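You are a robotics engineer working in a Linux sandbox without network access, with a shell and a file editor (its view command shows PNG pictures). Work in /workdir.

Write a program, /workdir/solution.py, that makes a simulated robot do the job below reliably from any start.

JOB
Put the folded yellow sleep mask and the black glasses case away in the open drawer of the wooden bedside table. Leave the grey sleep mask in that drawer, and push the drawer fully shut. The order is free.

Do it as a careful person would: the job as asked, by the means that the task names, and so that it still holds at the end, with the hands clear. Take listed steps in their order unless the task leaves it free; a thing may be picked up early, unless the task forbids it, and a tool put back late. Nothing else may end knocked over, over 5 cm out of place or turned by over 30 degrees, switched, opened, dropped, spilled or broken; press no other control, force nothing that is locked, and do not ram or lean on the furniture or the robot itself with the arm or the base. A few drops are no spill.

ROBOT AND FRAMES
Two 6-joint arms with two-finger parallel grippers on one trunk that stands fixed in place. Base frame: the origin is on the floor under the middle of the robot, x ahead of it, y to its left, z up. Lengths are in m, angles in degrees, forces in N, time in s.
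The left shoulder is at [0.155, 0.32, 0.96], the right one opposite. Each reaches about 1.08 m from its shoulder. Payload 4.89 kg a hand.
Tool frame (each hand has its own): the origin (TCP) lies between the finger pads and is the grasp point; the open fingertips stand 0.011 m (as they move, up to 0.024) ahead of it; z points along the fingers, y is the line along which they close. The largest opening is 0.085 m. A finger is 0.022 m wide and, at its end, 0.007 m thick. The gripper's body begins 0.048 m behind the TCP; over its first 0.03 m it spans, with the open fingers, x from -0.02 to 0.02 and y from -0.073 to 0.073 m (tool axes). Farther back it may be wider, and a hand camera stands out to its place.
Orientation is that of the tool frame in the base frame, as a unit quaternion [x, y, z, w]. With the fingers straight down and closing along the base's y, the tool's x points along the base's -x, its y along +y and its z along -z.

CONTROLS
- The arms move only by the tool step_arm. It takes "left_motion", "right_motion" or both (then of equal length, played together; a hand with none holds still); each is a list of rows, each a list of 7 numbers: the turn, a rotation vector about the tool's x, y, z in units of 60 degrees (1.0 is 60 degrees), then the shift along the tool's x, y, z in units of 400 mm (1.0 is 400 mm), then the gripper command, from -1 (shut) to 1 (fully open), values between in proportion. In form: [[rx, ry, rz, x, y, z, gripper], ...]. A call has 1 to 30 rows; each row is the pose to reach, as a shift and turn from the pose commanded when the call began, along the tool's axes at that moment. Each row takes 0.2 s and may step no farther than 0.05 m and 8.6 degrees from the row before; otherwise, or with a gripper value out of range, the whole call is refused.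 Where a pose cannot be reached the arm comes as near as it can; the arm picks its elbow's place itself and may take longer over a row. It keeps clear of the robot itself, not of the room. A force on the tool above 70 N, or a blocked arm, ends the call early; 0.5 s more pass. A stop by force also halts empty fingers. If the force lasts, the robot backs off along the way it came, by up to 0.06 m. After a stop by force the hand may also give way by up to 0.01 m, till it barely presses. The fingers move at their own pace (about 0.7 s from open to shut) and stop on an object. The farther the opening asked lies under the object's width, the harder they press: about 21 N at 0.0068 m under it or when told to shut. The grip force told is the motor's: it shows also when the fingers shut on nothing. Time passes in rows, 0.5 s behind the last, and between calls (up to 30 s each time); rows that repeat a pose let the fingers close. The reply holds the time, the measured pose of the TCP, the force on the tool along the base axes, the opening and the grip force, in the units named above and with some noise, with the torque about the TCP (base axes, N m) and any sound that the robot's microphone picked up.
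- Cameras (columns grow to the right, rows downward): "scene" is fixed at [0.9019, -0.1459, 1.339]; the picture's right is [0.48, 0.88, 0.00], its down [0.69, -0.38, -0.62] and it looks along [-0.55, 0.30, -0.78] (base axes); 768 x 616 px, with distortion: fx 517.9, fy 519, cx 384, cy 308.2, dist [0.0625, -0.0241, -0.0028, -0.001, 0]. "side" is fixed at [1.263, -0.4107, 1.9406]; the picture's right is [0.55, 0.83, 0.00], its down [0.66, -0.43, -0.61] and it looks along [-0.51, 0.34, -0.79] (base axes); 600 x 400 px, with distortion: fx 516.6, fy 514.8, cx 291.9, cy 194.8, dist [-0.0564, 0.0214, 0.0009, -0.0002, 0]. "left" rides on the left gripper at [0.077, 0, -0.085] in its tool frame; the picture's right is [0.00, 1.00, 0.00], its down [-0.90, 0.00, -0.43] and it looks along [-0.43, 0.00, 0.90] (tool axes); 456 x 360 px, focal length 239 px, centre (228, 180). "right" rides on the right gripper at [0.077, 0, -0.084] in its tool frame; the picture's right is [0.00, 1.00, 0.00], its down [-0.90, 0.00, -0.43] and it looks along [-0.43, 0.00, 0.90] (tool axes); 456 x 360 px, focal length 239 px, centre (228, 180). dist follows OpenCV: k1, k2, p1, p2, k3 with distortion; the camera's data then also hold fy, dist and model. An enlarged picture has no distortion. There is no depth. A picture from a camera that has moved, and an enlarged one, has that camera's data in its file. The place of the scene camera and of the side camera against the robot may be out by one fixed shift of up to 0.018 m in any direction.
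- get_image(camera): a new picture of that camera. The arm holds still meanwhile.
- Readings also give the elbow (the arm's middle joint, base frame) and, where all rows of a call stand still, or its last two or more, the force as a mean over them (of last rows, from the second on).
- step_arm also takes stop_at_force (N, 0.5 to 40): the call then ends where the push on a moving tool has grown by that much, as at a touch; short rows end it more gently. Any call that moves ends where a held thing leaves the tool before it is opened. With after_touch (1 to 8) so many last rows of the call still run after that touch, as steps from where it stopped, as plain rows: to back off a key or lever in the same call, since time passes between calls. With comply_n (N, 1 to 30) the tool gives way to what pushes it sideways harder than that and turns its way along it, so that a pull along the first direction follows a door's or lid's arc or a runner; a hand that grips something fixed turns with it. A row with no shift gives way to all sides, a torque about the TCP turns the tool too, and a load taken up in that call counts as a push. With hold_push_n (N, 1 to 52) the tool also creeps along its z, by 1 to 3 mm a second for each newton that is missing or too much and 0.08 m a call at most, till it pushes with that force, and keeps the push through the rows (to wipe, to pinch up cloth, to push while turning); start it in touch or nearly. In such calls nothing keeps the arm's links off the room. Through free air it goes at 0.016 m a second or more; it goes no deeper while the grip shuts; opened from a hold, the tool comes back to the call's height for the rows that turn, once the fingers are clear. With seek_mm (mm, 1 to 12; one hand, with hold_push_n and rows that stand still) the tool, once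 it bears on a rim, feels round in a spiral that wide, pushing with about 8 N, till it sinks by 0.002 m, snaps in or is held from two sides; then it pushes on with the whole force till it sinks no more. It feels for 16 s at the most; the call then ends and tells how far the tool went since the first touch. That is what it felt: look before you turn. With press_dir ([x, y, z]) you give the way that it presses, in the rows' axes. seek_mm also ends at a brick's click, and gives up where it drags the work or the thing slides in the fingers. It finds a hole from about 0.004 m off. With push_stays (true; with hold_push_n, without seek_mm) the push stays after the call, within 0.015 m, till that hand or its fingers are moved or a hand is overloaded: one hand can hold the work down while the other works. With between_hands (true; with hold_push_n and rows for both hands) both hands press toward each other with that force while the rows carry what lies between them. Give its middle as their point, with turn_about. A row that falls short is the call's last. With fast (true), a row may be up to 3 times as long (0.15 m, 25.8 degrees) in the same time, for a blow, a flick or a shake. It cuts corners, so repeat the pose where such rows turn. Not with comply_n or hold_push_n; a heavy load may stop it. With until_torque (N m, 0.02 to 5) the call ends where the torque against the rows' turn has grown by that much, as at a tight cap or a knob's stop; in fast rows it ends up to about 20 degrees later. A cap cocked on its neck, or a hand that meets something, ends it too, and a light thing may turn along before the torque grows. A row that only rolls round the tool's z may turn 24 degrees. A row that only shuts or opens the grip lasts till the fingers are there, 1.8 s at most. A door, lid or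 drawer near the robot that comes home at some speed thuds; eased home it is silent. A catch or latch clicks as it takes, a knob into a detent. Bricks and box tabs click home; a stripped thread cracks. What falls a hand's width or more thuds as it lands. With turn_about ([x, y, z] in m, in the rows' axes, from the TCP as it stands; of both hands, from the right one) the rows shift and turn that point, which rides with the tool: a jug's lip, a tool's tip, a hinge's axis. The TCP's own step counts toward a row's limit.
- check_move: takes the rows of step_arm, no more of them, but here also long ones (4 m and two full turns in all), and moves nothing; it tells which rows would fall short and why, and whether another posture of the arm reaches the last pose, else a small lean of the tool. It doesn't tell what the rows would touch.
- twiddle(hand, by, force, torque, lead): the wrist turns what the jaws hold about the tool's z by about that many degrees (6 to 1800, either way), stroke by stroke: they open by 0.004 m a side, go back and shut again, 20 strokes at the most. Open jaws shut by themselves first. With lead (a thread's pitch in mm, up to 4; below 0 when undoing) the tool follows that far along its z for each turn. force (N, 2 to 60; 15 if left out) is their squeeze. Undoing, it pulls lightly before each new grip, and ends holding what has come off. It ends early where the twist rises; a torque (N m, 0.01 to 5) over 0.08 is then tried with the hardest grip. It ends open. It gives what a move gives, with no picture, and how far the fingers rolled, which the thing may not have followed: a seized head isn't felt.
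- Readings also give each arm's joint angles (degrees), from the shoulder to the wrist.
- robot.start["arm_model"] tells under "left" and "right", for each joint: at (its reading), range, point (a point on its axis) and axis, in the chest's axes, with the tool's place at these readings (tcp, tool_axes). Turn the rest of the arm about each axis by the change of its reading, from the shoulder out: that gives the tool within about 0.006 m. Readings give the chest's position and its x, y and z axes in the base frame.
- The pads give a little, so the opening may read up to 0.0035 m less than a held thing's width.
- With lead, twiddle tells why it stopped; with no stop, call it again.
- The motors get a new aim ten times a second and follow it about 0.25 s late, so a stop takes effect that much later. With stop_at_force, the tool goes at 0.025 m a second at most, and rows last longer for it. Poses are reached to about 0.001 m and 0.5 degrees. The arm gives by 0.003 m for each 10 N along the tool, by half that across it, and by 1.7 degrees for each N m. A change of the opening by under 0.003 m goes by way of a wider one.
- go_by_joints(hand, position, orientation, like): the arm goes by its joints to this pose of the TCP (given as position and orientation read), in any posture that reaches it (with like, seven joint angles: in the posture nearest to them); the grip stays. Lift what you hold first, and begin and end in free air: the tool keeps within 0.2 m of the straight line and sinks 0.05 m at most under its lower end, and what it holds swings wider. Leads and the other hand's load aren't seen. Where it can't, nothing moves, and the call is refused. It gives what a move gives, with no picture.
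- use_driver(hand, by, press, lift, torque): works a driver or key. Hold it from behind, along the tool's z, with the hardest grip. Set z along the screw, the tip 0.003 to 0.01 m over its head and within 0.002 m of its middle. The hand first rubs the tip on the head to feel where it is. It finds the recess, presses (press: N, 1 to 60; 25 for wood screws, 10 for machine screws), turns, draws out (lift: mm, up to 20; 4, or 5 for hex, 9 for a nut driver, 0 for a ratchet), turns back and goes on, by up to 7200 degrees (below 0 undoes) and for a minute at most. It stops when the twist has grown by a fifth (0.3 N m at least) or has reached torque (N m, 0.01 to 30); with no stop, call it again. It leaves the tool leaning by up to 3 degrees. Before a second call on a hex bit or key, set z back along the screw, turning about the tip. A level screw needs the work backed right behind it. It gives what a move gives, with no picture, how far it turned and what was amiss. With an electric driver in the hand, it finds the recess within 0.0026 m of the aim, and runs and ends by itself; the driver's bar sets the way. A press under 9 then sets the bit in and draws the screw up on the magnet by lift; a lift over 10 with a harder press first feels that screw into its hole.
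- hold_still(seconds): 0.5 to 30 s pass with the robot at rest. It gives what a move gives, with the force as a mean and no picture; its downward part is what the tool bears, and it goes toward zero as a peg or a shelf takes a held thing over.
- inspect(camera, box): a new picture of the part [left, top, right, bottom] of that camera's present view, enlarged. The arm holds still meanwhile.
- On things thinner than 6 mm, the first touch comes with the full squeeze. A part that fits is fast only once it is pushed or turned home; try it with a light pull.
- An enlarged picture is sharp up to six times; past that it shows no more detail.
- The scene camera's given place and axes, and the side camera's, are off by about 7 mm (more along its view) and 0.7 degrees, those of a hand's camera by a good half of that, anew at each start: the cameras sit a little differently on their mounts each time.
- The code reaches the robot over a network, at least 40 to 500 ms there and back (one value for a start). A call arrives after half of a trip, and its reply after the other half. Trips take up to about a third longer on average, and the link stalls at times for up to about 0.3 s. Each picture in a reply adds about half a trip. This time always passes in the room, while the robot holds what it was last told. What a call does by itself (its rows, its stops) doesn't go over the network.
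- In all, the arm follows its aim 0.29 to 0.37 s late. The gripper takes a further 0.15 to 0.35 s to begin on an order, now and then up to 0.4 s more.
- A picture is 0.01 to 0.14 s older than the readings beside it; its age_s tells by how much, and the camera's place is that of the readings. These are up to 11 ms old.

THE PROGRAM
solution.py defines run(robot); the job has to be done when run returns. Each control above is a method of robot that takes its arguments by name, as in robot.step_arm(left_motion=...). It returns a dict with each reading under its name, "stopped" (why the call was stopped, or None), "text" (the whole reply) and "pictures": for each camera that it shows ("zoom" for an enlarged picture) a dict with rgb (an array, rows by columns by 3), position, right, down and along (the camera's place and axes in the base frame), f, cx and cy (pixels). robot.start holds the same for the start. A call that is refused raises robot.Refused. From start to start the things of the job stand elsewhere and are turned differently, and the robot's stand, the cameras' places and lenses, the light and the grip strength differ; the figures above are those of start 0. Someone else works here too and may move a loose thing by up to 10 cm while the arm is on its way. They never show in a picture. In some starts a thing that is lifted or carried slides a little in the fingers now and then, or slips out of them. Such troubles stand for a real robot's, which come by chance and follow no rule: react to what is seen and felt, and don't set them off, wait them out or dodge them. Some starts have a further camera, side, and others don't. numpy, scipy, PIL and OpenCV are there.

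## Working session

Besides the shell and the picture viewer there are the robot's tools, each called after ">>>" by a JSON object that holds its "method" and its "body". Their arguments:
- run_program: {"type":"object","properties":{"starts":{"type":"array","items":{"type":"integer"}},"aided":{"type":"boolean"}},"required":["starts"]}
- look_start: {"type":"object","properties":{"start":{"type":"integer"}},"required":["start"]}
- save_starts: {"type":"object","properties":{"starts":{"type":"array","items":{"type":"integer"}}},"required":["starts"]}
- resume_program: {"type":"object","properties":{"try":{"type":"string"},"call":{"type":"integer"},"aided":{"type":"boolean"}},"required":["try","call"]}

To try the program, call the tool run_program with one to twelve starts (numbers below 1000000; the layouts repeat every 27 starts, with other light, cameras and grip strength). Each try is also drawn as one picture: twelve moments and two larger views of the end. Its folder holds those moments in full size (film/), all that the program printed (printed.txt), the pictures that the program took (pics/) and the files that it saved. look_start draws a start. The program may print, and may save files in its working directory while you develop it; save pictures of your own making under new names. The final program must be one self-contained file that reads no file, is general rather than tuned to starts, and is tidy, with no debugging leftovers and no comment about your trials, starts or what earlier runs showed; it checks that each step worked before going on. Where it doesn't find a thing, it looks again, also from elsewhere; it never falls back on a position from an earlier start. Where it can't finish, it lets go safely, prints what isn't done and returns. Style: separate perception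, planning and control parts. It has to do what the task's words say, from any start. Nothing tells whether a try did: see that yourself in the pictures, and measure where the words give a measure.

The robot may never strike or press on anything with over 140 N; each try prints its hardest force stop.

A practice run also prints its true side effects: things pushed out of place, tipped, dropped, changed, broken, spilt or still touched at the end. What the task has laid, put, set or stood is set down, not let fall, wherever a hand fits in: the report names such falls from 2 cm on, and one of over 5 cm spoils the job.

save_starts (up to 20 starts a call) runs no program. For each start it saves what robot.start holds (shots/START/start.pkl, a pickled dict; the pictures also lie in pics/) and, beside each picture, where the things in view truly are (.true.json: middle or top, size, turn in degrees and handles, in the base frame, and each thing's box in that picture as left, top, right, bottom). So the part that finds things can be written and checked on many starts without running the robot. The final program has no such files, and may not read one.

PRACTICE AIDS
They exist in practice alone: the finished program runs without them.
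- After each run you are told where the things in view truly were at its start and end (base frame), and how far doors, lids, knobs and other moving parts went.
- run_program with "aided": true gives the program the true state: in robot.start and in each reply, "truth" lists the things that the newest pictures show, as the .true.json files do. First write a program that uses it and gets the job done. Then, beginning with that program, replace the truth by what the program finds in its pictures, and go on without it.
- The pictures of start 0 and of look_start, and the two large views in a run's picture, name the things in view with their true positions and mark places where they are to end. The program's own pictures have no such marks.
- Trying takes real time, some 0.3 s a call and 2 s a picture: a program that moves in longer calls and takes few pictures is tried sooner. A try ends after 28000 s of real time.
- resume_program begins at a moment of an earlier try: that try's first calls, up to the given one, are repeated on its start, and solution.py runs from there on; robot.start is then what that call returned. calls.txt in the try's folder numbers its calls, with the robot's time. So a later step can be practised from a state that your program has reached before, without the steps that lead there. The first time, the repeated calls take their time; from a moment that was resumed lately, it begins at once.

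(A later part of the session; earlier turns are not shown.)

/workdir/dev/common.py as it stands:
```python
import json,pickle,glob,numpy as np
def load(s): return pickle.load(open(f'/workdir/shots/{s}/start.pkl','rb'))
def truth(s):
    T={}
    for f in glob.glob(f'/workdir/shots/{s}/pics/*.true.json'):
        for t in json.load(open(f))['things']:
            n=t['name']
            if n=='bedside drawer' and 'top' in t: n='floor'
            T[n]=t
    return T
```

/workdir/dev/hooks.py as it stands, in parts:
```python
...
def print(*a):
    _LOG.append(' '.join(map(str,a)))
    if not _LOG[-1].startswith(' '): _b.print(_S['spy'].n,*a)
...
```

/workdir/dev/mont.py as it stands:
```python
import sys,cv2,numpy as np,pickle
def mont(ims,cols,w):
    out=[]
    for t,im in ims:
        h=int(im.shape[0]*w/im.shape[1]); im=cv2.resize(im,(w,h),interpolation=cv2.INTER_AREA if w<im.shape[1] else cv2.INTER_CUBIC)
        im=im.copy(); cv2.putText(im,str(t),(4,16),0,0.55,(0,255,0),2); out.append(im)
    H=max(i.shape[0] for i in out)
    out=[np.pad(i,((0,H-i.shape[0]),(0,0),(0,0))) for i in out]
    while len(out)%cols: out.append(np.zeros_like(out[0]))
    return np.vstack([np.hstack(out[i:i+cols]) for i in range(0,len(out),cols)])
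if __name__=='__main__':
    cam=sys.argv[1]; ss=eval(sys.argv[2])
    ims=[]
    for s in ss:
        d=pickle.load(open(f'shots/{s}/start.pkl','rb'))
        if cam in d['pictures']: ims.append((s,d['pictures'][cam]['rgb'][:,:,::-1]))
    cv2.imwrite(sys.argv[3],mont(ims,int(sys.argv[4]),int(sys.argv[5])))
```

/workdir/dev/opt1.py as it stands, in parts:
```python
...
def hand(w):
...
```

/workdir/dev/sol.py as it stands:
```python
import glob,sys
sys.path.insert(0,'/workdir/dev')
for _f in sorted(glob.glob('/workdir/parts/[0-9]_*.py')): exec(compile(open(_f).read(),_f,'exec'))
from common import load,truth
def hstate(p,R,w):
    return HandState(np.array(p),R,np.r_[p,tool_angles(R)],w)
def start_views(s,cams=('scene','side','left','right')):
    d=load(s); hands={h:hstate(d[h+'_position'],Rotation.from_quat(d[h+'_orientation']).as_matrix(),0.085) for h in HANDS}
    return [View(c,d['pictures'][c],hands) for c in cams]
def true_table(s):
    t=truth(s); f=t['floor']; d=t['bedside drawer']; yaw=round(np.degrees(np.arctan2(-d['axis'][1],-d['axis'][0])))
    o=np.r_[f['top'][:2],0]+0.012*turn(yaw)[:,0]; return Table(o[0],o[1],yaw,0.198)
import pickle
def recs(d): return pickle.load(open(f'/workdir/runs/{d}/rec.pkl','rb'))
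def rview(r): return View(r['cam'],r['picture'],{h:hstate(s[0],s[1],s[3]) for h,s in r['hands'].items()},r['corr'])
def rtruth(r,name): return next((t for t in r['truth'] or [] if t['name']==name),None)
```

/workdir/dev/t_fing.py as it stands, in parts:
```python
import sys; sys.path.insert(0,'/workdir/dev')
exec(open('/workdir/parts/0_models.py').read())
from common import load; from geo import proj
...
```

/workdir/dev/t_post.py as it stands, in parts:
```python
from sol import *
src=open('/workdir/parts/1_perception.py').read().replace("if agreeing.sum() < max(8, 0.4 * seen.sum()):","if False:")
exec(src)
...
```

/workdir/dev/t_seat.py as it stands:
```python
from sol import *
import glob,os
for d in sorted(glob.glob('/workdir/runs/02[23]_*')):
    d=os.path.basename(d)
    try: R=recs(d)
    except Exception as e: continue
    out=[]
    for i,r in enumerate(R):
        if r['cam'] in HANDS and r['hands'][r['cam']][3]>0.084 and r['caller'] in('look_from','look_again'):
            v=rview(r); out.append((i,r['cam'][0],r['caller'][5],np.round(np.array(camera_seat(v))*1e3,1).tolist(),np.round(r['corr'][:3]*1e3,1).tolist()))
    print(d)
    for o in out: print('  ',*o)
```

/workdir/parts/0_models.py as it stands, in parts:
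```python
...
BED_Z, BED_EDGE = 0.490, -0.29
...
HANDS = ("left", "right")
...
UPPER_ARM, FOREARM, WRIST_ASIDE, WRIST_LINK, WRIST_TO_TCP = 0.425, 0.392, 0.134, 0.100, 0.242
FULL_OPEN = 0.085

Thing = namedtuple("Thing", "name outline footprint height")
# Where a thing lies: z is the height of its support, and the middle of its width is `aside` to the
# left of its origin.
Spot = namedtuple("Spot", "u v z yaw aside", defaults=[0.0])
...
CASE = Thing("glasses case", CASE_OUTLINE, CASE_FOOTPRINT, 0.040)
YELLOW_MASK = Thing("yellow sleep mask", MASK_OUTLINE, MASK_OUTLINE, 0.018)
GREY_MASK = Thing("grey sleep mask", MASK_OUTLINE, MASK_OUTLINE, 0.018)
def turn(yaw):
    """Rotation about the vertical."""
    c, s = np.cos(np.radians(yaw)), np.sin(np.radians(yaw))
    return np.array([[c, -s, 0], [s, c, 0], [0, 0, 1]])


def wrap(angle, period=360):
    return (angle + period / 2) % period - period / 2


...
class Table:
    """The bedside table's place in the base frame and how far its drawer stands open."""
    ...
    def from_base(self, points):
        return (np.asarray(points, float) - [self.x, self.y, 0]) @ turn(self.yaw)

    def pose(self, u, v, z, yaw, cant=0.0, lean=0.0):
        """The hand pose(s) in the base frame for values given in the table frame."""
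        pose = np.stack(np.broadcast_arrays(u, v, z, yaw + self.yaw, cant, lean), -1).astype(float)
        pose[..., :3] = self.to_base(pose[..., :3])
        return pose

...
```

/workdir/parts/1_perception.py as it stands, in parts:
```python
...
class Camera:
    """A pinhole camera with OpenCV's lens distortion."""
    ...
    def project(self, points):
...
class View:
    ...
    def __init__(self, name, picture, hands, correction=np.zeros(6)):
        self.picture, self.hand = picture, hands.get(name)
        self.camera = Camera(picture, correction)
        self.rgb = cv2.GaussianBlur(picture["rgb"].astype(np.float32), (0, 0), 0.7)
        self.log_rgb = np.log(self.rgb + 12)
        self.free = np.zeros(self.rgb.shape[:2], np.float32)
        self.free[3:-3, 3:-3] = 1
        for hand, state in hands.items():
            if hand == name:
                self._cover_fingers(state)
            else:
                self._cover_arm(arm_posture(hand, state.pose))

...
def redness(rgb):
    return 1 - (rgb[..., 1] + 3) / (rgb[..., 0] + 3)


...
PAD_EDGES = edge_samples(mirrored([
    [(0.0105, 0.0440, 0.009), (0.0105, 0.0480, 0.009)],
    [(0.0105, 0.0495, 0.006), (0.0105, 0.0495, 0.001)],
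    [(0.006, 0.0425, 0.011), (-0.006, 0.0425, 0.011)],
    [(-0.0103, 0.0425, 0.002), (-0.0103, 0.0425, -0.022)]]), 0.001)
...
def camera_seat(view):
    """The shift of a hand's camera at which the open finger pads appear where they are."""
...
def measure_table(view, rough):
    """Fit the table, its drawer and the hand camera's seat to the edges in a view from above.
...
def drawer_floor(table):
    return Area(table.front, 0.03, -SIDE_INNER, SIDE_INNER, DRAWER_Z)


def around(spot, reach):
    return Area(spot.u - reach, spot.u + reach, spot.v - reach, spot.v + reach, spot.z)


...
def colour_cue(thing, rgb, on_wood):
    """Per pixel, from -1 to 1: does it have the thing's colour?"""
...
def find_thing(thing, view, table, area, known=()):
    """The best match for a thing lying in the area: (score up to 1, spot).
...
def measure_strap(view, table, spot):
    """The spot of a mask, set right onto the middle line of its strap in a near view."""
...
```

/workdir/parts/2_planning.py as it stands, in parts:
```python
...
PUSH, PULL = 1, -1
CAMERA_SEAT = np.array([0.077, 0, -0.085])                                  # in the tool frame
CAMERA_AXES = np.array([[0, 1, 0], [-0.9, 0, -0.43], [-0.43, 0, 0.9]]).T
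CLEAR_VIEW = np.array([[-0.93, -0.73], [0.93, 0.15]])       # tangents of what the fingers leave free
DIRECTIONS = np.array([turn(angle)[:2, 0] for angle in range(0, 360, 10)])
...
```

```bash
cd /workdir/dev; sed -i "s#runs/02\[23\]_\*#runs/'+sys.argv[1]+'#" t_seat.py; python3 t_seat.py '023_start2[458]'; sed -n 58,92p ../runs/023_start25/log.txt
```

```text
023_start24
   4 r f [-0.6, 1.8, 1.5] [0.0, 0.0, 0.0]
   5 r f [-0.0, 1.8, 1.5] [-0.7, 1.5, 1.4]
   10 l f [-1.2, -0.6, 4.5] [0.0, 0.0, 0.0]
   11 l a [-1.2, -0.6, 4.5] [-1.0, -0.8, 4.5]
   12 l a [-1.2, -0.6, 4.5] [-1.0, -0.8, 4.5]
   13 l a [-1.2, -0.6, 4.5] [-1.0, -0.8, 4.5]
   17 l f [-2.4, -0.6, 4.5] [-1.0, -0.8, 4.5]
   18 l f [-2.4, -0.6, 4.5] [-1.0, -0.8, 4.5]
   23 l a [-2.4, -0.6, 4.5] [-2.2, -0.8, 4.3]
   24 l a [-2.4, -0.6, 4.5] [-2.2, -0.8, 4.3]
   25 l a [-1.8, -1.2, 6.0] [-2.2, -0.8, 4.3]
   29 l f [-1.2, -0.6, 4.5] [-2.2, -0.8, 4.3]
023_start25
   4 r f [1.8, -0.0, 3.0] [0.0, 0.0, 0.0]
   5 r f [1.8, -0.0, 3.0] [1.9, -0.3, 2.9]
   10 l f [-1.2, -1.2, 0.0] [0.0, 0.0, 0.0]
   11 l a [-1.8, -0.0, 0.0] [-1.2, -0.9, 0.4]
   12 l a [-1.8, -0.6, 0.0] [-1.2, -0.9, 0.4]
   13 l a [-1.2, -0.0, -1.5] [-1.2, -0.9, 0.4]
   17 l f [-1.2, -0.6, 0.0] [-1.2, -0.9, 0.4]
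   22 l a [-3.0, -1.8, 0.0] [-1.1, -0.8, 0.4]
   23 l a [-3.0, -1.2, 0.0] [-1.1, -0.8, 0.4]
   24 l a [-3.0, -0.6, 1.5] [-1.1, -0.8, 0.4]
   28 l f [-1.2, -0.6, 0.0] [-1.1, -0.8, 0.4]
023_start28
   4 r f [3.0, 1.2, 0.0] [0.0, 0.0, 0.0]
   5 r f [3.0, 0.6, 1.5] [2.8, 0.5, 1.3]
   10 l f [1.8, 0.6, -3.0] [0.0, 0.0, 0.0]
   11 l a [1.2, 1.2, -4.5] [1.6, 0.3, -3.1]
   12 l a [1.2, 0.6, -3.0] [1.6, 0.3, -3.1]
   13 l a [1.2, 0.6, -4.5] [1.6, 0.3, -3.1]
   14 l a [1.2, 0.6, -4.5] [1.6, 0.3, -3.1]
   18 l f [0.6, 3.0, -4.5] [1.6, 0.3, -3.1]
   23 l a [1.2, 2.4, -3.0] [0.5, 2.0, -3.7]
   24 l a [1.2, 3.0, -3.0] [0.5, 2.0, -3.7]
   25 l a [1.2, 2.4, -3.0] [0.5, 2.0, -3.7]
   29 l f [1.8, 0.6, -3.0] [0.5, 2.0, -3.7]
  measure_table 17 ([0.4852, 0.3399, 44.9251, 0.2587], [-1.1, -0.8, 0.4, -0.3, -2.0, -2.6], ('err', [-3.7, -1.3]))
  find 17 glasses case 0.83 [-0.1452, -0.078, 0.307, 122.0, 0.0] TRUE [-0.147, -0.0792, 0.327] yaw 124.1 tilt 1 z [0.306, 0.348]
  find 17 grey sleep mask 0.95 [-0.1492, 0.076, 0.307, 182.0, 0.0] TRUE [-0.167, 0.0735, 0.315] yaw False tilt None z 0.327
  find 17 glasses case 0.83 [-0.1452, -0.078, 0.307, 122.0, 0.0] TRUE [-0.147, -0.0792, 0.327] yaw 124.1 tilt 1 z [0.306, 0.348]
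  measure_case [-0.1432, -0.0789, 0.307, 123.8988, 0.0]
  find 21 yellow sleep mask 0.90 [-0.334, -0.38, 0.49, 160.0, 0.0] TRUE [-0.3446, -0.375, 0.498] yaw False tilt None z 0.51
  find 21 yellow sleep mask 0.86 [-0.322, -0.38, 0.49, 160.0, 0.0] TRUE [-0.3446, -0.375, 0.498] yaw False tilt None z 0.51
   [56] 203.1 l n=17  T=[-0.192, -0.2099, 0.6294] w=0.0851 F=[0.8, 0.3, 0.2]  
   [57] 207.3 l n=16  T=[-0.3354, -0.3791, 0.5988] w=0.0851 F=[-0.3, 0.4, 0.8]  
  find 22 yellow sleep mask 0.89 [-0.332, -0.382, 0.49, 158.0, 0.0] TRUE [-0.3446, -0.375, 0.498] yaw False tilt None z 0.51
   [59] 211.8 l n=5  T=[-0.332, -0.3812, 0.5454] w=0.0851 F=[0.1, 0.1, 0.8]  
  find 23 yellow sleep mask 0.85 [-0.33, -0.382, 0.49, 158.0, 0.0] TRUE [-0.3446, -0.375, 0.498] yaw False tilt None z 0.51
   [61] 215.9 l n=6  T=[-0.3299, -0.3829, 0.5224] w=0.0851 F=[0.2, 0.0, 0.5]  
   [62] 218.8 l n=17 {'stop': 3} T=[-0.3297, -0.3834, 0.5066] w=0.0851 F=[-0.8, 0.0, 1.9] stopped in row 11 (left hand): touch; the commande 
  find 24 yellow sleep mask 0.70 [-0.324, -0.384, 0.49, 158.0, 0.0] TRUE [-0.3446, -0.375, 0.496] yaw False tilt None z 0.507
   [64] 222.7 l n=27 {'hold': 4} T=[-0.3296, -0.3836, 0.5098] w=0.0809 F=[0.2, 0.0, 1.0] stopped in row 6 (left hand): the held thing left the tool; the commanded pose is now the measured one 
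   [65] 226.2 l n=26 {'hold': 4} T=[-0.3296, -0.3843, 0.5133] w=0.0673 F=[-0.9, 0.7, 1.1] stopped in row 8 (left hand): the held thing left the tool; the commanded pose is now the measured one 
   [66] 235.3 l n=23 {'hold': 4} T=[-0.3294, -0.3853, 0.5199] w=0.0100 F=[-0.9, 0.6, 4.1]  
   [67] 237.3 l n=6  T=[-0.3287, -0.3857, 0.5532] w=0.0100 F=[-0.9, -0.2, 0.4]  
  in hand 25 ([-16.7, 1.5, 11.1], False, None)
   [69] 242.8 l n=20  T=[-0.1921, -0.1867, 0.5493] w=0.0096 F=[-0.4, 0.6, -0.3]  
   [70] 247.5 l n=19  T=[-0.0784, -0.019, 0.544] w=0.0096 F=[-0.7, -0.1, -1.0]  
  in hand 26 ([-15.8, 3.0, 11.0], False, None)
   [72] 252.9 l n=21 {'stop': 4} T=[-0.0772, -0.0189, 0.4415] w=0.0096 F=[-0.3, 0.3, -0.8]  
   [73] 257.8 l n=20 {'stop': 4} T=[-0.077, -0.0199, 0.3513] w=0.0096 F=[1.0, 0.6, -0.2]  
   [74] 260.9 l n=13 {'stop': 3} T=[-0.0771, -0.0196, 0.3386] w=0.0096 F=[0.5, 0.7, 1.5] stopped in row 12 (left hand): touch; the commande 
  in hand 27 ([-15.3, 3.2, 9.6], False, None)
   [76] 265.4 l n=10  T=[-0.0773, -0.0195, 0.3382] w=0.0711 F=[0.4, 0.6, -0.5]  
   [77] 269.7 l n=17 {'stop': 12} T=[-0.0774, -0.0195, 0.4221] w=0.0711 F=[0.8, 0.8, 0.6]  
   [78] 273.8 l n=16 {'stop': 12} T=[-0.0779, -0.0192, 0.4922] w=0.0711 F=[0.4, 0.2, 0.0]  
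   [79] 275.6 l n=5  T=[-0.0779, -0.0198, 0.5796] w=0.0711 F=[0.3, -0.1, -0.2]  
   [80] 278.7 l n=11  T=[-0.0156, 0.0002, 0.6714] w=0.0711 F=[0.5, 1.2, 0.7]  
   [81] 280.8 l n=4  T=[-0.0156, 0.0002, 0.6714] w=0.0854 F=[-0.4, -0.1, -0.6]  
  measure_table 28 ([0.4854, 0.3397, 44.8295, 0.2591], [-1.3, -0.7, 0.5, -0.3, -2.0, -2.3], ('err', [-3.3, -1.1]))
  find 28 glasses case 0.81 [-0.1456, -0.078, 0.307, 122.0, 0.0] TRUE [-0.1469, -0.0791, 0.327] yaw 124.2 tilt 1 z [0.306, 0.348]
```

```bash
cd /workdir/dev; cat > t_pads.py <<'EOF'
from sol import *
from mont import mont
items=[]
for a in sys.argv[1:]:
    d,idx=a.split(':'); R=recs(d)
    for i in map(int,idx.split(',')):
        q=R[i]; v=rview(q); k=6
        cam=Camera(v.picture,np.r_[camera_seat(v),0,0,0])
        P=cam.project(PAD_EDGES[:,0]@v.hand.axes.T+v.hand.position)
        parts=[]
        for x0 in (95,295):
            im=np.uint8(255*(v.picture['rgb'][205:305,x0:x0+66,::-1]/255)**0.5); im=cv2.resize(im,None,fx=k,fy=k,interpolation=cv2.INTER_CUBIC)
            for p in P: cv2.circle(im,tuple(np.int32((p-[x0,205])*k)),1,(0,0,255),-1)
            parts.append(im)
        items.append((d+':%d %s'%(i,np.round(np.array(camera_seat(v))*1e3,1)),np.hstack(parts)))
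cv2.imwrite('m1.png',mont(items,2,792))
EOF
python3 t_pads.py 023_start25:10,17,22,28
```

```text
(no output)
```

View /workdir/dev/m1.png

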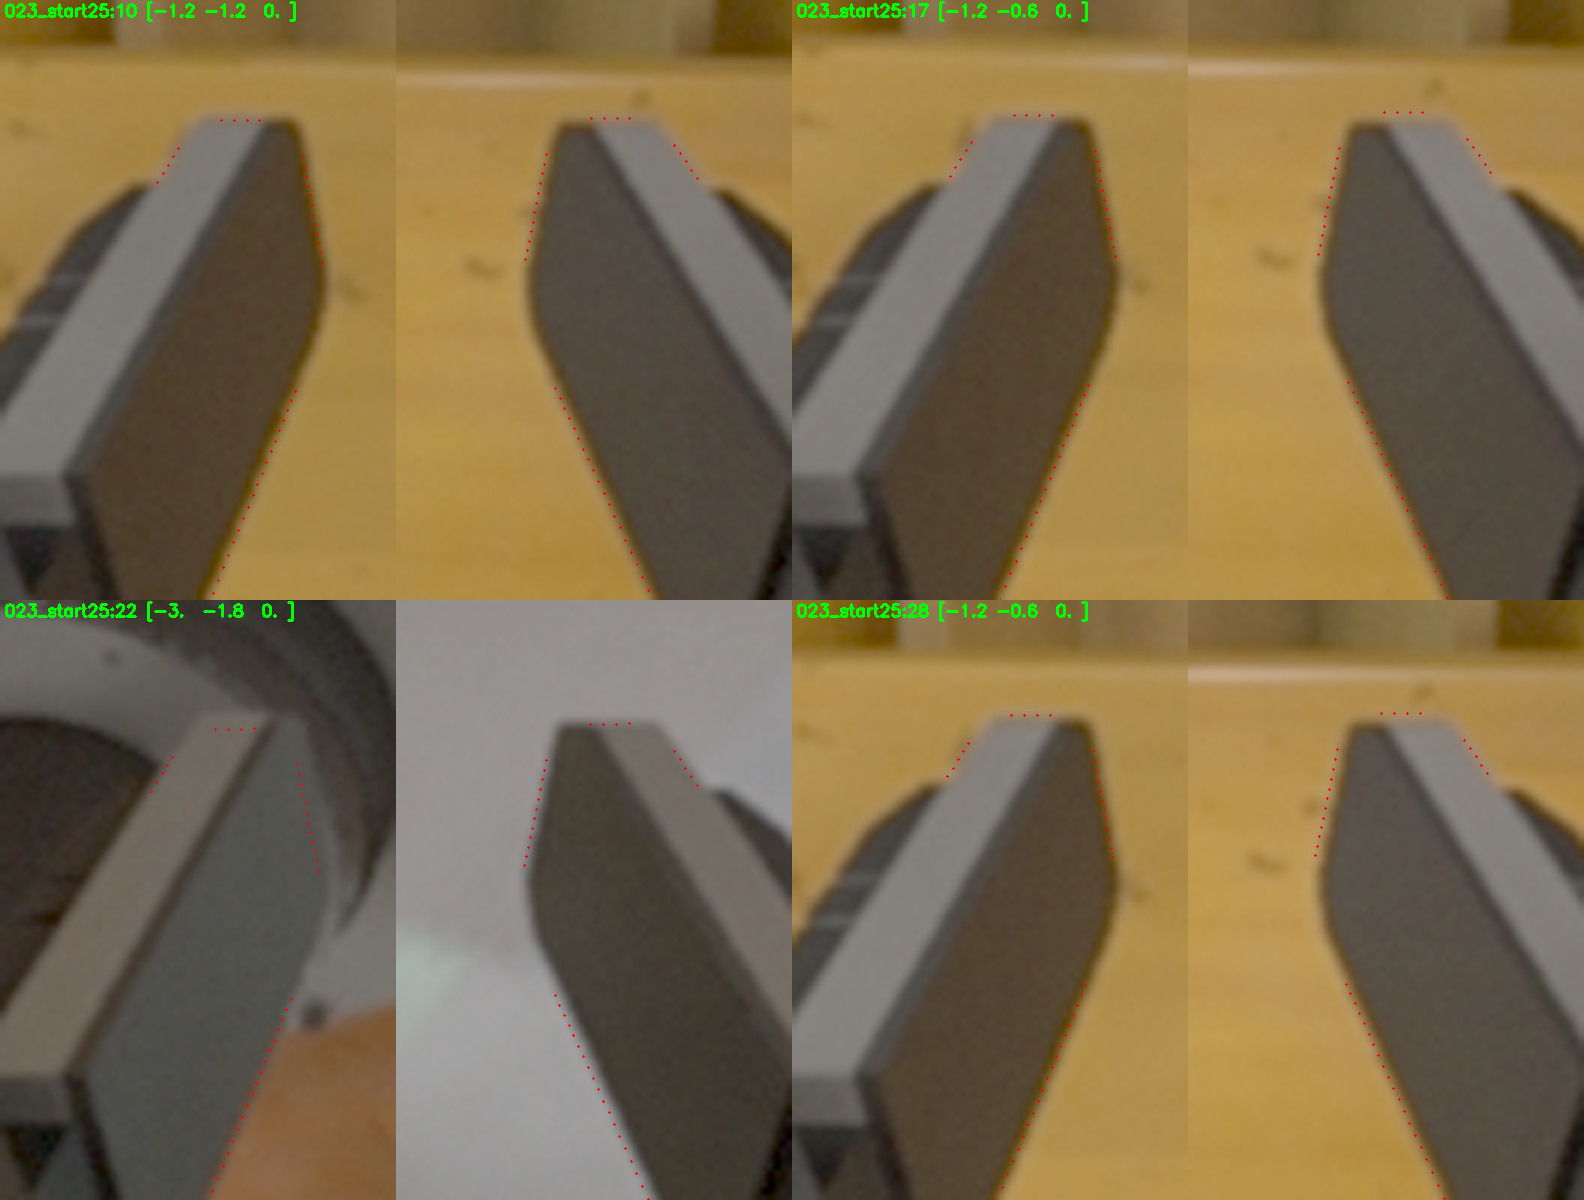

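```bash
cd /workdir/dev; cat > t_rel.py <<'EOF'
from sol import *
for d in sys.argv[1:]:
    R=recs(d); print(d)
    for i,r in enumerate(R):
        if r['cam'] in HANDS:
            v=rview(r); c=Camera(v.picture); h=v.hand
            print(i,r['cam'][0],r['caller'],np.round((c.origin-h.position)@h.axes*1e3,1),np.round(Rotation.from_matrix(CAMERA_AXES.T@h.axes.T@c.axes).as_rotvec(degrees=True),2))
EOF
python3 t_rel.py 023_start25 022_start0; python3 - <<'EOF'
import pickle
r=pickle.load(open('/workdir/runs/023_start25/rec.pkl','rb'))[22]
print({k:v for k,v in r['picture'].items() if k!='rgb'}); print(r['hands']['left'])
EOF
```

```text
023_start25
1 r all_views [ 77.    0.3 -84.9] [ 0.01 -0.07  0.12]
2 l all_views [ 76.5  -0.9 -83.9] [ 0.03 -0.09  0.11]
4 r look_from [ 76.9  -0.1 -85. ] [ 0.04 -0.13  0.11]
5 r look_from [ 76.9  -0.2 -85. ] [ 0.02 -0.06  0.23]
7 r all_views [ 76.9  -0.2 -85. ] [ 0.02 -0.07  0.23]
8 l all_views [ 77.6  -0.4 -84.3] [ 0.08 -0.04  0.11]
10 l look_from [ 76.9  -1.  -84. ] [ 0.05 -0.02  0.14]
11 l look_again [ 77.5  -0.6 -83.8] [ 0.02 -0.1   0.11]
12 l look_again [ 77.3  -0.6 -84.1] [ 0.05 -0.03  0.11]
13 l look_again [ 77.2  -0.9 -83.5] [ 0.09 -0.03  0.06]
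14 l put_in [ 77.3  -0.8 -83.9] [ 0.11 -0.05  0.06]
15 l put_in [ 76.3  -0.9 -83.6] [ 0.02 -0.04  0.09]
16 l put_in [ 76.8  -0.9 -83.6] [-0.01 -0.08  0.04]
17 l look_from [ 77.   -1.  -83.8] [ 0.03 -0.06  0.15]
19 r all_views [ 77.   -0.1 -85.3] [0.   0.02 0.07]
20 l all_views [ 77.   -1.  -83.8] [ 0.03 -0.06  0.15]
22 l look_again [ 76.6   1.1 -83.5] [-0.02 -0.06  0.25]
23 l look_again [ 76.6   0.8 -84. ] [ 0.13 -0.09  0.04]
24 l look_again [ 76.9   0.8 -83.9] [0.1  0.   0.22]
25 l put_in [ 76.8   0.8 -83.7] [-0.    0.05  0.17]
26 l put_in [ 77.7  -0.3 -83.9] [ 0.08 -0.09  0.1 ]
27 l put_in [ 78.   -0.3 -83.9] [ 0.06 -0.13  0.16]
28 l look_from [ 77.   -0.7 -83.9] [ 0.09 -0.12  0.14]
022_start0
1 r all_views [ 76.5  -0.3 -84.9] [-0.06  0.03 -0.08]
2 l all_views [ 76.8   1.  -83.8] [-0.07 -0.02 -0.08]
4 r look_from [ 76.7   0.2 -84.8] [-0.01  0.11 -0.03]
5 r look_from [ 76.8   0.3 -85. ] [ 0.16  0.11 -0.01]
7 r all_views [ 76.8   0.3 -85. ] [ 0.16  0.11 -0.01]
8 l all_views [ 75.8   0.5 -83.7] [ 0.08 -0.13 -0.17]
10 l look_from [ 76.1   0.9 -84. ] [-0.05 -0.18 -0.02]
11 l look_again [ 76.    0.8 -83.7] [ 0.06 -0.04 -0.05]
12 l look_again [ 76.    0.8 -83.9] [ 0.11 -0.05 -0.11]
13 l look_again [ 76.1   0.6 -84. ] [-0.03 -0.06 -0.08]
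14 l look_again [ 76.1   0.8 -83.8] [-0.03 -0.01 -0.08]
15 l put_in [ 76.3   0.7 -83.5] [-0.05 -0.15 -0.1 ]
16 l put_in [ 76.8  -0.9 -83.9] [ 0.11  0.09 -0.08]
17 l put_in [ 77.1  -1.2 -83.8] [0.17 0.12 0.01]
18 l look_from [ 77.6  -0.9 -84.1] [ 0.04  0.05 -0.05]
20 r all_views [ 76.5   0.  -84.8] [-0.11 -0.08 -0.07]
21 l all_views [ 77.5  -0.8 -84.1] [ 0.04  0.05 -0.05]
23 l look_again [ 77.2  -1.  -83.8] [ 0.1   0.12 -0.11]
24 l look_again [ 77.1  -0.9 -83.7] [ 0.11  0.13 -0.1 ]
25 l look_again [ 77.1  -1.1 -83.6] [ 0.08  0.2  -0.07]
26 l put_in [ 76.9  -1.1 -83.9] [ 0.18  0.11 -0.02]
27 l put_in [ 76.9   1.1 -83.9] [-0.03 -0.   -0.  ]
28 l put_in [ 77.1   0.9 -83.9] [-0.12  0.06 -0.08]
29 l look_from [ 76.2   0.7 -83.9] [-0.03 -0.04  0.02]
{'position': array([ 0.5855, -0.1338,  0.6821]), 'right': array([ 0.418 , -0.9085,  0.0025]), 'down': array([-0.8191, -0.3756,  0.4336]), 'along': array([-0.393 , -0.1833, -0.9011]), 'f': 239.2, 'cx': 228.0, 'cy': 180.0, 'age_s': 0.042}
(array([ 0.5154, -0.1653,  0.5988]), array([[ 0.90661447,  0.42195722, -0.00152117],
       [ 0.42195322, -0.90661447, -0.00238583],
       [-0.00238583,  0.00152117, -0.999996  ]]), array([ 0.5154    , -0.1653    ,  0.5988    , 24.95824757, -0.08715638,
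        0.13669814]), np.float64(0.085))
```

```bash
cd /workdir; cp -r parts parts_v4; python3 - <<'EOF'
import re
def sub(f,a,b):
    s=open(f).read(); assert s.count(a)==1,(f,a,s.count(a)); open(f,'w').write(s.replace(a,b))
sub('parts/2_planning.py','''CAMERA_SEAT = np.array([0.077, 0, -0.085])                                  # in the tool frame
CAMERA_AXES = np.array([[0, 1, 0], [-0.9, 0, -0.43], [-0.43, 0, 0.9]]).T
''','')
sub('parts/0_models.py','''FULL_OPEN = 0.085
''','''FULL_OPEN = 0.085
CAMERA_SEAT = np.array([0.077, 0, -0.085])                                  # in the tool frame
CAMERA_AXES = np.array([[0, 1, 0], [-0.9, 0, -0.43], [-0.43, 0, 0.9]]).T
''')
sub('parts/1_perception.py','''        self.picture, self.hand = picture, hands.get(name)
        self.camera = Camera(picture, correction)
''','''        self.hand = hands.get(name)
        if self.hand:       # placed by the hand's own reading, so that camera and fingers agree
            picture = dict(picture, position=self.hand.position + self.hand.axes @ CAMERA_SEAT)
        self.picture, self.camera = picture, Camera(picture, correction)
''')
EOF
cd dev; python3 t_seat.py '023_start2[458]';  python3 t_seat.py '022_start1[01]'
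```

```text
023_start24
   4 r f [-0.6, 1.8, 1.5] [0.0, 0.0, 0.0]
   5 r f [-0.6, 1.8, 1.5] [-0.7, 1.5, 1.4]
   10 l f [-1.8, -0.6, 6.0] [0.0, 0.0, 0.0]
   11 l a [-1.8, -0.6, 4.5] [-1.0, -0.8, 4.5]
   12 l a [-1.2, -0.6, 6.0] [-1.0, -0.8, 4.5]
   13 l a [-1.8, -0.6, 6.0] [-1.0, -0.8, 4.5]
   17 l f [-1.2, -0.6, 4.5] [-1.0, -0.8, 4.5]
   18 l f [-1.2, -0.6, 4.5] [-1.0, -0.8, 4.5]
   23 l a [-1.8, -1.2, 6.0] [-2.2, -0.8, 4.3]
   24 l a [-1.8, -0.6, 4.5] [-2.2, -0.8, 4.3]
   25 l a [-1.8, -1.2, 6.0] [-2.2, -0.8, 4.3]
   29 l f [-1.8, -0.6, 6.0] [-2.2, -0.8, 4.3]
023_start25
   4 r f [1.8, -0.0, 3.0] [0.0, 0.0, 0.0]
   5 r f [1.8, -0.0, 3.0] [1.9, -0.3, 2.9]
   10 l f [-2.4, -1.2, 1.5] [0.0, 0.0, 0.0]
   11 l a [-2.4, -1.2, 1.5] [-1.2, -0.9, 0.4]
   12 l a [-2.4, -1.2, 1.5] [-1.2, -0.9, 0.4]
   13 l a [-2.4, -1.2, 1.5] [-1.2, -0.9, 0.4]
   17 l f [-2.4, -1.2, 1.5] [-1.2, -0.9, 0.4]
   22 l a [-2.4, -1.2, 1.5] [-1.1, -0.8, 0.4]
   23 l a [-2.4, -1.2, 0.0] [-1.1, -0.8, 0.4]
   24 l a [-2.4, -1.2, 1.5] [-1.1, -0.8, 0.4]
   28 l f [-2.4, -1.2, 1.5] [-1.1, -0.8, 0.4]
023_start28
   4 r f [3.0, 1.2, 1.5] [0.0, 0.0, 0.0]
   5 r f [3.0, 0.6, 1.5] [2.8, 0.5, 1.3]
   10 l f [1.2, 1.2, -3.0] [0.0, 0.0, 0.0]
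   11 l a [1.2, 1.8, -3.0] [1.6, 0.3, -3.1]
   12 l a [1.2, 1.2, -1.5] [1.6, 0.3, -3.1]
   13 l a [1.2, 1.2, -3.0] [1.6, 0.3, -3.1]
   14 l a [1.2, 1.2, -3.0] [1.6, 0.3, -3.1]
   18 l f [1.2, 1.8, -3.0] [1.6, 0.3, -3.1]
   23 l a [1.2, 1.2, -3.0] [0.5, 2.0, -3.7]
   24 l a [1.2, 1.2, -3.0] [0.5, 2.0, -3.7]
   25 l a [1.2, 1.2, -1.5] [0.5, 2.0, -3.7]
   29 l f [1.2, 1.2, -3.0] [0.5, 2.0, -3.7]
022_start10
   4 r f [2.4, 0.6, 1.5] [0.0, 0.0, 0.0]
   5 r f [2.4, 0.6, 1.5] [2.5, -0.0, 1.1]
   10 l f [-1.2, -3.6, -7.5] [0.0, 0.0, 0.0]
   11 l a [-1.8, -4.2, -7.5] [-2.4, -4.3, -8.0]
   12 l a [-1.8, -4.2, -7.5] [-2.4, -4.3, -8.0]
   13 l a [-1.8, -4.2, -7.5] [-2.4, -4.3, -8.0]
   14 l a [-1.8, -4.2, -7.5] [-2.4, -4.3, -8.0]
   15 l a [-1.8, -4.2, -7.5] [-2.4, -4.3, -8.0]
   19 l f [-1.8, -4.2, -7.5] [-2.4, -4.3, -8.0]
   24 l a [-1.8, -4.2, -7.5] [-1.2, -3.8, -8.0]
   25 l a [-1.8, -4.2, -7.5] [-1.2, -3.8, -8.0]
   26 l a [-1.8, -4.2, -6.0] [-1.2, -3.8, -8.0]
   30 l f [-1.8, -3.6, -7.5] [-1.2, -3.8, -8.0]
022_start11
   4 r f [-1.2, -3.6, -7.5] [0.0, 0.0, 0.0]
   5 r f [-1.2, -3.6, -7.5] [-0.6, -3.9, -7.4]
   10 l f [4.2, 1.8, 4.5] [0.0, 0.0, 0.0]
   11 l a [4.8, 1.8, 6.0] [5.1, 2.1, 4.3]
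   12 l a [4.2, 1.8, 6.0] [5.1, 2.1, 4.3]
   13 l a [4.8, 1.8, 6.0] [5.1, 2.1, 4.3]
   17 l f [4.8, 1.8, 4.5] [5.1, 2.1, 4.3]
   22 l a [4.2, 1.8, 4.5] [4.0, 1.8, 3.5]
   23 l a [4.2, 1.8, 4.5] [4.0, 1.8, 3.5]
   24 l a [4.2, 1.8, 6.0] [4.0, 1.8, 3.5]
   28 l f [4.8, 2.4, 4.5] [4.0, 1.8, 3.5]
```

```bash
cd /workdir/dev; cat > t_strap3.py <<'EOF'
from sol import *
import glob,os
for d in sorted(glob.glob('/workdir/runs/'+sys.argv[1])):
    d=os.path.basename(d)
    try: R=recs(d)
    except Exception: continue
    for i,r in enumerate(R):
        if r['load']=='yellow sleep mask' and not R[i-1]['load']:
            T=Table(*R[i-1]['table']); out=[]; hs=rview(R[i-1]).hand
            for q in R[i-3:i]:
                v=rview(q); v.camera=Camera(v.picture,np.r_[camera_seat(v),q['corr'][3:]])
                p=T.from_base(hs.position)
                sc,sp=find_thing(YELLOW_MASK,v,T,around(Spot(p[0],p[1],BED_Z,0),0.12)); s2=measure_strap(v,T,sp)
                f=lambda s:(np.round(((p-s[:3])@turn(s.yaw))[:2]*1e3,1).tolist(),round(float(wrap(hs.pose[3]-T.yaw-s.yaw,180)),1))
                out.append('%.2f %s'%(sc,f(s2)))
            print(d,' | '.join(out),'coarse',f(sp))
EOF
python3 t_strap3.py '02[23]_*'
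```

```text
022_start0 0.83 ([-1.8, -0.2], -0.3) | 0.80 ([0.0, -0.2], -0.0) | 0.65 ([4.5, -0.6], 0.2) coarse ([4.5, -0.2], 2.0)
022_start10 0.85 ([-1.9, -0.7], 0.1) | 0.82 ([0.0, -0.7], 0.1) | 0.67 ([4.5, -1.4], 0.1) coarse ([4.5, -0.4], 0.1)
022_start11 0.85 ([-2.6, 0.9], 0.0) | 0.83 ([-2.6, 0.9], 0.0) | 0.67 ([1.9, -0.3], 0.0) coarse ([1.9, 0.7], 0.0)
022_start13 0.88 ([-1.1, -1.9], 0.2) | 0.86 ([0.7, -1.6], 0.2) | 0.68 ([4.5, -1.8], 0.5) coarse ([4.4, -0.5], -1.8)
022_start14 0.81 ([-2.6, -0.4], -0.2) | 0.77 ([0.0, -0.7], -0.2) | 0.64 ([2.6, -1.6], 0.4) coarse ([2.6, -1.1], -0.2)
022_start15 0.89 ([-2.6, 0.9], 0.1) | 0.84 ([1.9, 1.2], 0.1) | 0.72 ([5.6, 0.8], 0.3) coarse ([5.6, 2.1], -1.9)
022_start17 0.87 ([-2.6, 0.6], 0.0) | 0.84 ([-0.7, 0.9], 0.0) | 0.70 ([3.7, 0.5], 0.0) coarse ([3.7, 1.5], 0.0)
022_start18 0.85 ([0.7, -1.9], -0.5) | 0.82 ([2.6, -1.1], 0.1) | 0.67 ([6.3, -1.4], 0.1) coarse ([6.3, 0.4], 0.1)
023_start16 0.88 ([0.0, -0.2], 0.0) | 0.84 ([0.0, -0.7], 0.0) | 0.72 ([2.6, -1.9], 0.0) coarse ([2.6, -1.1], 0.0)
023_start19 0.89 ([-2.6, 0.6], -0.4) | 0.87 ([0.0, 0.3], -0.4) | 0.69 ([6.3, -0.0], 0.2) coarse ([6.3, 0.4], -0.4)
023_start20 0.87 ([0.0, -0.5], -0.1) | 0.83 ([1.9, -0.0], -0.1) | 0.68 ([6.3, -0.0], 0.5) coarse ([6.3, 0.4], -0.1)
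023_start22 0.84 ([0.0, -0.7], -0.1) | 0.79 ([0.0, -0.7], -0.1) | 0.70 ([4.5, -1.1], -0.1) coarse ([4.5, -0.4], -0.1)
023_start23 0.84 ([-3.4, 1.7], 0.1) | 0.81 ([-0.7, 1.4], 0.1) | 0.60 ([5.6, 1.2], 0.1) coarse ([5.6, 2.2], 0.1)
023_start24 0.88 ([-2.6, 1.9], -0.2) | 0.86 ([-0.7, 2.1], -0.2) | 0.67 ([3.0, 2.1], -0.2) coarse ([3.0, 3.4], -0.2)
023_start25 0.88 ([-3.4, 2.7], 0.0) | 0.85 ([1.1, 2.9], 0.0) | 0.69 ([4.9, 2.8], -0.2) coarse ([5.0, 3.9], -2.0)
023_start26 0.85 ([-2.6, 1.1], 0.1) | 0.81 ([-0.7, 1.4], -0.5) | 0.67 ([3.7, -0.2], 0.7) coarse ([3.7, 1.5], 0.1)
023_start27 0.84 ([-4.5, -0.1], -0.0) | 0.81 ([-2.6, 0.4], -0.0) | 0.66 ([1.9, -0.7], 0.6) coarse ([1.9, 0.7], -0.0)
023_start28 0.81 ([-1.9, -2.0], -0.1) | 0.77 ([0.7, -2.4], -0.1) | 0.65 ([2.6, -3.1], 0.5) coarse ([2.6, -1.1], -0.1)
023_start29 0.84 ([0.0, -0.2], 0.1) | 0.81 ([0.0, -0.5], 0.1) | 0.66 ([4.5, -0.4], 0.1) coarse ([4.5, -0.4], 0.1)
023_start5 0.84 ([-2.6, 0.4], -0.1) | 0.81 ([1.9, 0.5], -0.1) | 0.67 ([4.5, -0.1], -0.1) coarse ([4.5, -0.4], -0.1)
```

```bash
cd /workdir; tail -12 runs/023_start25/log.txt; tail -9 runs/023_start22/log.txt;  tail -9 runs/023_start24/log.txt; cat > dev/t_cont.py <<'EOF'
from sol import *
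import glob,os
for d in sorted(glob.glob('/workdir/runs/'+sys.argv[1])):
    d=os.path.basename(d)
    try: R=recs(d)
    except Exception: continue
    out=[]
    for i,r in enumerate(R):
        if r['caller']=='look_from' and i+1<len(R) and R[i+1]['caller']!='look_from' or i==len(R)-1:
            v=rview(r); fit=measure_table(v,Table(*r['table']))
            if not fit: out.append('none'); continue
            T=fit[0]; v.camera=Camera(v.picture,fit[1])
            out.append(' '.join('%.2f'%find_thing(t,v,T,drawer_floor(T))[0] for t in (CASE,YELLOW_MASK,GREY_MASK)))
    print(d,' | '.join(out))
EOF
cd dev; python3 t_cont.py '02[23]_*'
```

```text
  find 28 yellow sleep mask 0.68 [-0.0696, -0.018, 0.307, 58.0, 0.0] TRUE [-0.0665, -0.0068, 0.326] yaw False tilt None z 0.352
  measure_case [-0.1447, -0.0781, 0.307, 123.0152, 0.0]
  find 28 yellow sleep mask 0.68 [-0.0696, -0.018, 0.307, 58.0, 0.0] TRUE [-0.0665, -0.0068, 0.326] yaw False tilt None z 0.352
   [83] 292.1 l n=4  T=[-0.0156, 0.0005, 0.6714] w=0.0000 F=[-0.5, 0.4, 1.0]  
   [84] 296.0 l n=15  T=[-0.2767, -0.0599, 0.4603] w=0.0000 F=[-0.3, 0.1, 0.8]  
   [85] 299.5 l n=13 {'stop': 5} T=[-0.2782, -0.0601, 0.409] w=0.0000 F=[-0.2, -0.2, -0.2]  
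   [86] 304.1 l n=19 {'stop': 20} T=[-0.1852, -0.0599, 0.4098] w=0.0000 F=[-3.0, -1.6, -0.3]  
   [87] 308.6 l n=18 {'stop': 20} T=[-0.1019, -0.0593, 0.4102] w=0.0000 F=[-3.5, -1.2, 0.1]  
   [88] 313.0 l n=18 {'stop': 20} T=[-0.0249, -0.0604, 0.4106] w=0.0000 F=[-2.3, -3.4, -0.3]  
   [89] 316.9 l n=15 {'stop': 10} T=[-0.0124, -0.0602, 0.4109] w=0.0000 F=[-5.2, -7.2, 0.0]  ['heard: thud']
   [90] 318.8 l n=14 {'stop': 10} T=[-0.0125, -0.0601, 0.4108] w=0.0000 F=[-0.9, -1.7, -0.7] stopped in row 6 (left hand): touch; the commanded 
   [91] 322.2 l n=13  T=[-0.0452, -0.058, 0.5781] w=0.0000 F=[0.2, 0.6, 0.5]  
   [81] 285.2 l n=4  T=[-0.0156, -0.0001, 0.6694] w=0.0002 F=[-0.3, -0.5, -0.5]  
   [82] 289.1 l n=15  T=[-0.278, -0.0623, 0.4607] w=0.0002 F=[-0.2, -0.3, 0.1]  
   [83] 292.6 l n=13 {'stop': 5} T=[-0.2789, -0.0606, 0.41] w=0.0002 F=[-0.1, -0.6, 1.5]  
   [84] 297.3 l n=19 {'stop': 20} T=[-0.1913, -0.0585, 0.4103] w=0.0002 F=[-2.8, -1.7, 0.5]  
   [85] 301.9 l n=19 {'stop': 20} T=[-0.1017, -0.0594, 0.4109] w=0.0002 F=[-3.1, -1.9, -0.1]  
   [86] 306.4 l n=18 {'stop': 20} T=[-0.0264, -0.0586, 0.4105] w=0.0002 F=[-2.7, -2.4, -0.2]  
   [87] 310.5 l n=16 {'stop': 10} T=[-0.0118, -0.0586, 0.4098] w=0.0002 F=[-1.7, -2.7, 0.4]  
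   [88] 312.6 l n=15 {'stop': 10} T=[-0.0095, -0.0593, 0.4099] w=0.0002 F=[-2.3, -0.6, -1.0] stopped in row 7 (left hand): touch; the commanded ['heard: thud']
   [89] 316.1 l n=13  T=[-0.04, -0.0608, 0.5806] w=0.0002 F=[0.1, -0.2, 0.0]  
   [83] 317.1 l n=4  T=[-0.0163, -0.0038, 0.6716] w=0.0000 F=[-0.4, 0.1, -0.3]  
   [84] 321.4 l n=15  T=[-0.2785, -0.0595, 0.4581] w=0.0000 F=[0.0, 0.1, -0.6]  
   [85] 325.0 l n=12 {'stop': 5} T=[-0.2797, -0.0613, 0.4115] w=0.0000 F=[0.8, -0.3, -0.1]  
   [86] 330.0 l n=19 {'stop': 20} T=[-0.1931, -0.0596, 0.4103] w=0.0000 F=[-3.9, -2.3, 0.4]  
   [87] 335.0 l n=19 {'stop': 20} T=[-0.1019, -0.0607, 0.4103] w=0.0000 F=[-2.7, -3.3, 0.0]  
   [88] 339.8 l n=18 {'stop': 20} T=[-0.0258, -0.0611, 0.4104] w=0.0000 F=[-3.0, -1.7, -0.1]  
   [89] 343.9 l n=15 {'stop': 10} T=[-0.0114, -0.0609, 0.4096] w=0.0000 F=[-1.7, -3.1, -0.7]  
   [90] 346.3 l n=15 {'stop': 10} T=[-0.0109, -0.0604, 0.4094] w=0.0000 F=[0.0, -2.2, -0.2] stopped in row 7 (left hand): touch; the commanded 
   [91] 350.1 l n=13  T=[-0.0444, -0.0608, 0.5814] w=0.0000 F=[-0.3, 0.4, 0.8]  
022_start0 0.53 0.29 0.94 | 0.52 0.28 0.94 | 0.88 0.28 0.95 | 0.88 0.88 0.95
022_start10 0.53 0.29 0.94 | 0.52 0.28 0.95 | 0.86 0.28 0.95 | 0.87 0.88 0.94
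022_start11 0.52 0.28 0.94 | 0.52 0.25 0.94 | 0.87 0.26 0.93 | 0.85 0.79 0.90
022_start13 0.52 0.28 0.93 | 0.52 0.28 0.95 | 0.84 0.28 0.95 | 0.83 0.84 0.94
022_start14 0.52 0.28 0.93 | 0.52 0.24 0.93 | 0.76 0.25 0.92 | 0.77 0.67 0.91
022_start15 0.53 0.28 0.94 | 0.53 0.28 0.95 | 0.91 0.28 0.95 | 0.90 0.88 0.94
022_start17 0.52 0.29 0.95 | 0.52 0.28 0.95 | 0.76 0.29 0.95 | 0.80 0.85 0.95
022_start18 0.53 0.28 0.95 | 0.52 0.28 0.95 | 0.83 0.29 0.95 | 0.84 0.77 0.94
023_start16 0.50 0.33 0.94 | 0.52 0.29 0.96 | 0.82 0.30 0.96 | 0.80 0.81 0.96
023_start19 0.52 0.27 0.95 | 0.52 0.26 0.95 | 0.89 0.25 0.95 | 0.88 0.74 0.95
023_start20 0.52 0.29 0.95 | 0.52 0.28 0.95 | 0.86 0.28 0.95 | 0.86 0.86 0.95
023_start22 0.52 0.29 0.96 | 0.52 0.29 0.95 | 0.87 0.29 0.95 | 0.84 0.83 0.95
023_start23 0.49 0.30 0.94 | 0.51 0.29 0.96 | 0.77 0.29 0.96 | 0.76 0.60 0.96
023_start24 0.52 0.28 0.93 | 0.52 0.27 0.94 | 0.85 0.28 0.95 | 0.84 0.84 0.94
023_start25 0.52 0.28 0.95 | 0.52 0.28 0.95 | 0.83 0.28 0.95 | 0.81 0.68 0.95
023_start26 0.53 0.29 0.94 | 0.52 0.29 0.96 | 0.88 0.28 0.96 | 0.87 0.78 0.95
023_start27 0.53 0.29 0.95 | 0.52 0.24 0.93 | 0.87 0.26 0.93 | 0.88 0.72 0.93
023_start28 0.53 0.28 0.91 | 0.53 0.28 0.93 | 0.84 0.28 0.91 | 0.78 0.72 0.92
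023_start29 0.53 0.28 0.95 | 0.52 0.28 0.95 | 0.86 0.28 0.94 | 0.85 0.86 0.94
023_start5 0.53 0.28 0.94 | 0.52 0.27 0.95 | 0.89 0.27 0.94 | 0.89 0.83 0.93
```

```bash
cd /workdir/dev; cat > t_cue.py <<'EOF'
from sol import *
from mont import mont
items=[]
for d in sys.argv[1:]:
    r=recs(d)[-1]; v=rview(r)
    im=v.picture['rgb'][:, :, ::-1]; cue=colour_cue(YELLOW_MASK,v.rgb,True)
    yl=(v.rgb[...,1]-v.rgb[...,2])/(v.rgb[...,1]+v.rgb[...,2]+10)
    items+=[(d,im),('cue',cv2.cvtColor(np.uint8(127+127*cue),cv2.COLOR_GRAY2BGR)),('redness',cv2.applyColorMap(np.uint8(np.clip(redness(v.rgb)/0.5,0,1)*255),cv2.COLORMAP_JET))]
cv2.imwrite('m1.png',mont(items,3,520))
EOF
python3 t_cue.py 023_start23 022_start14 023_start27
```

```text
(no output)
```

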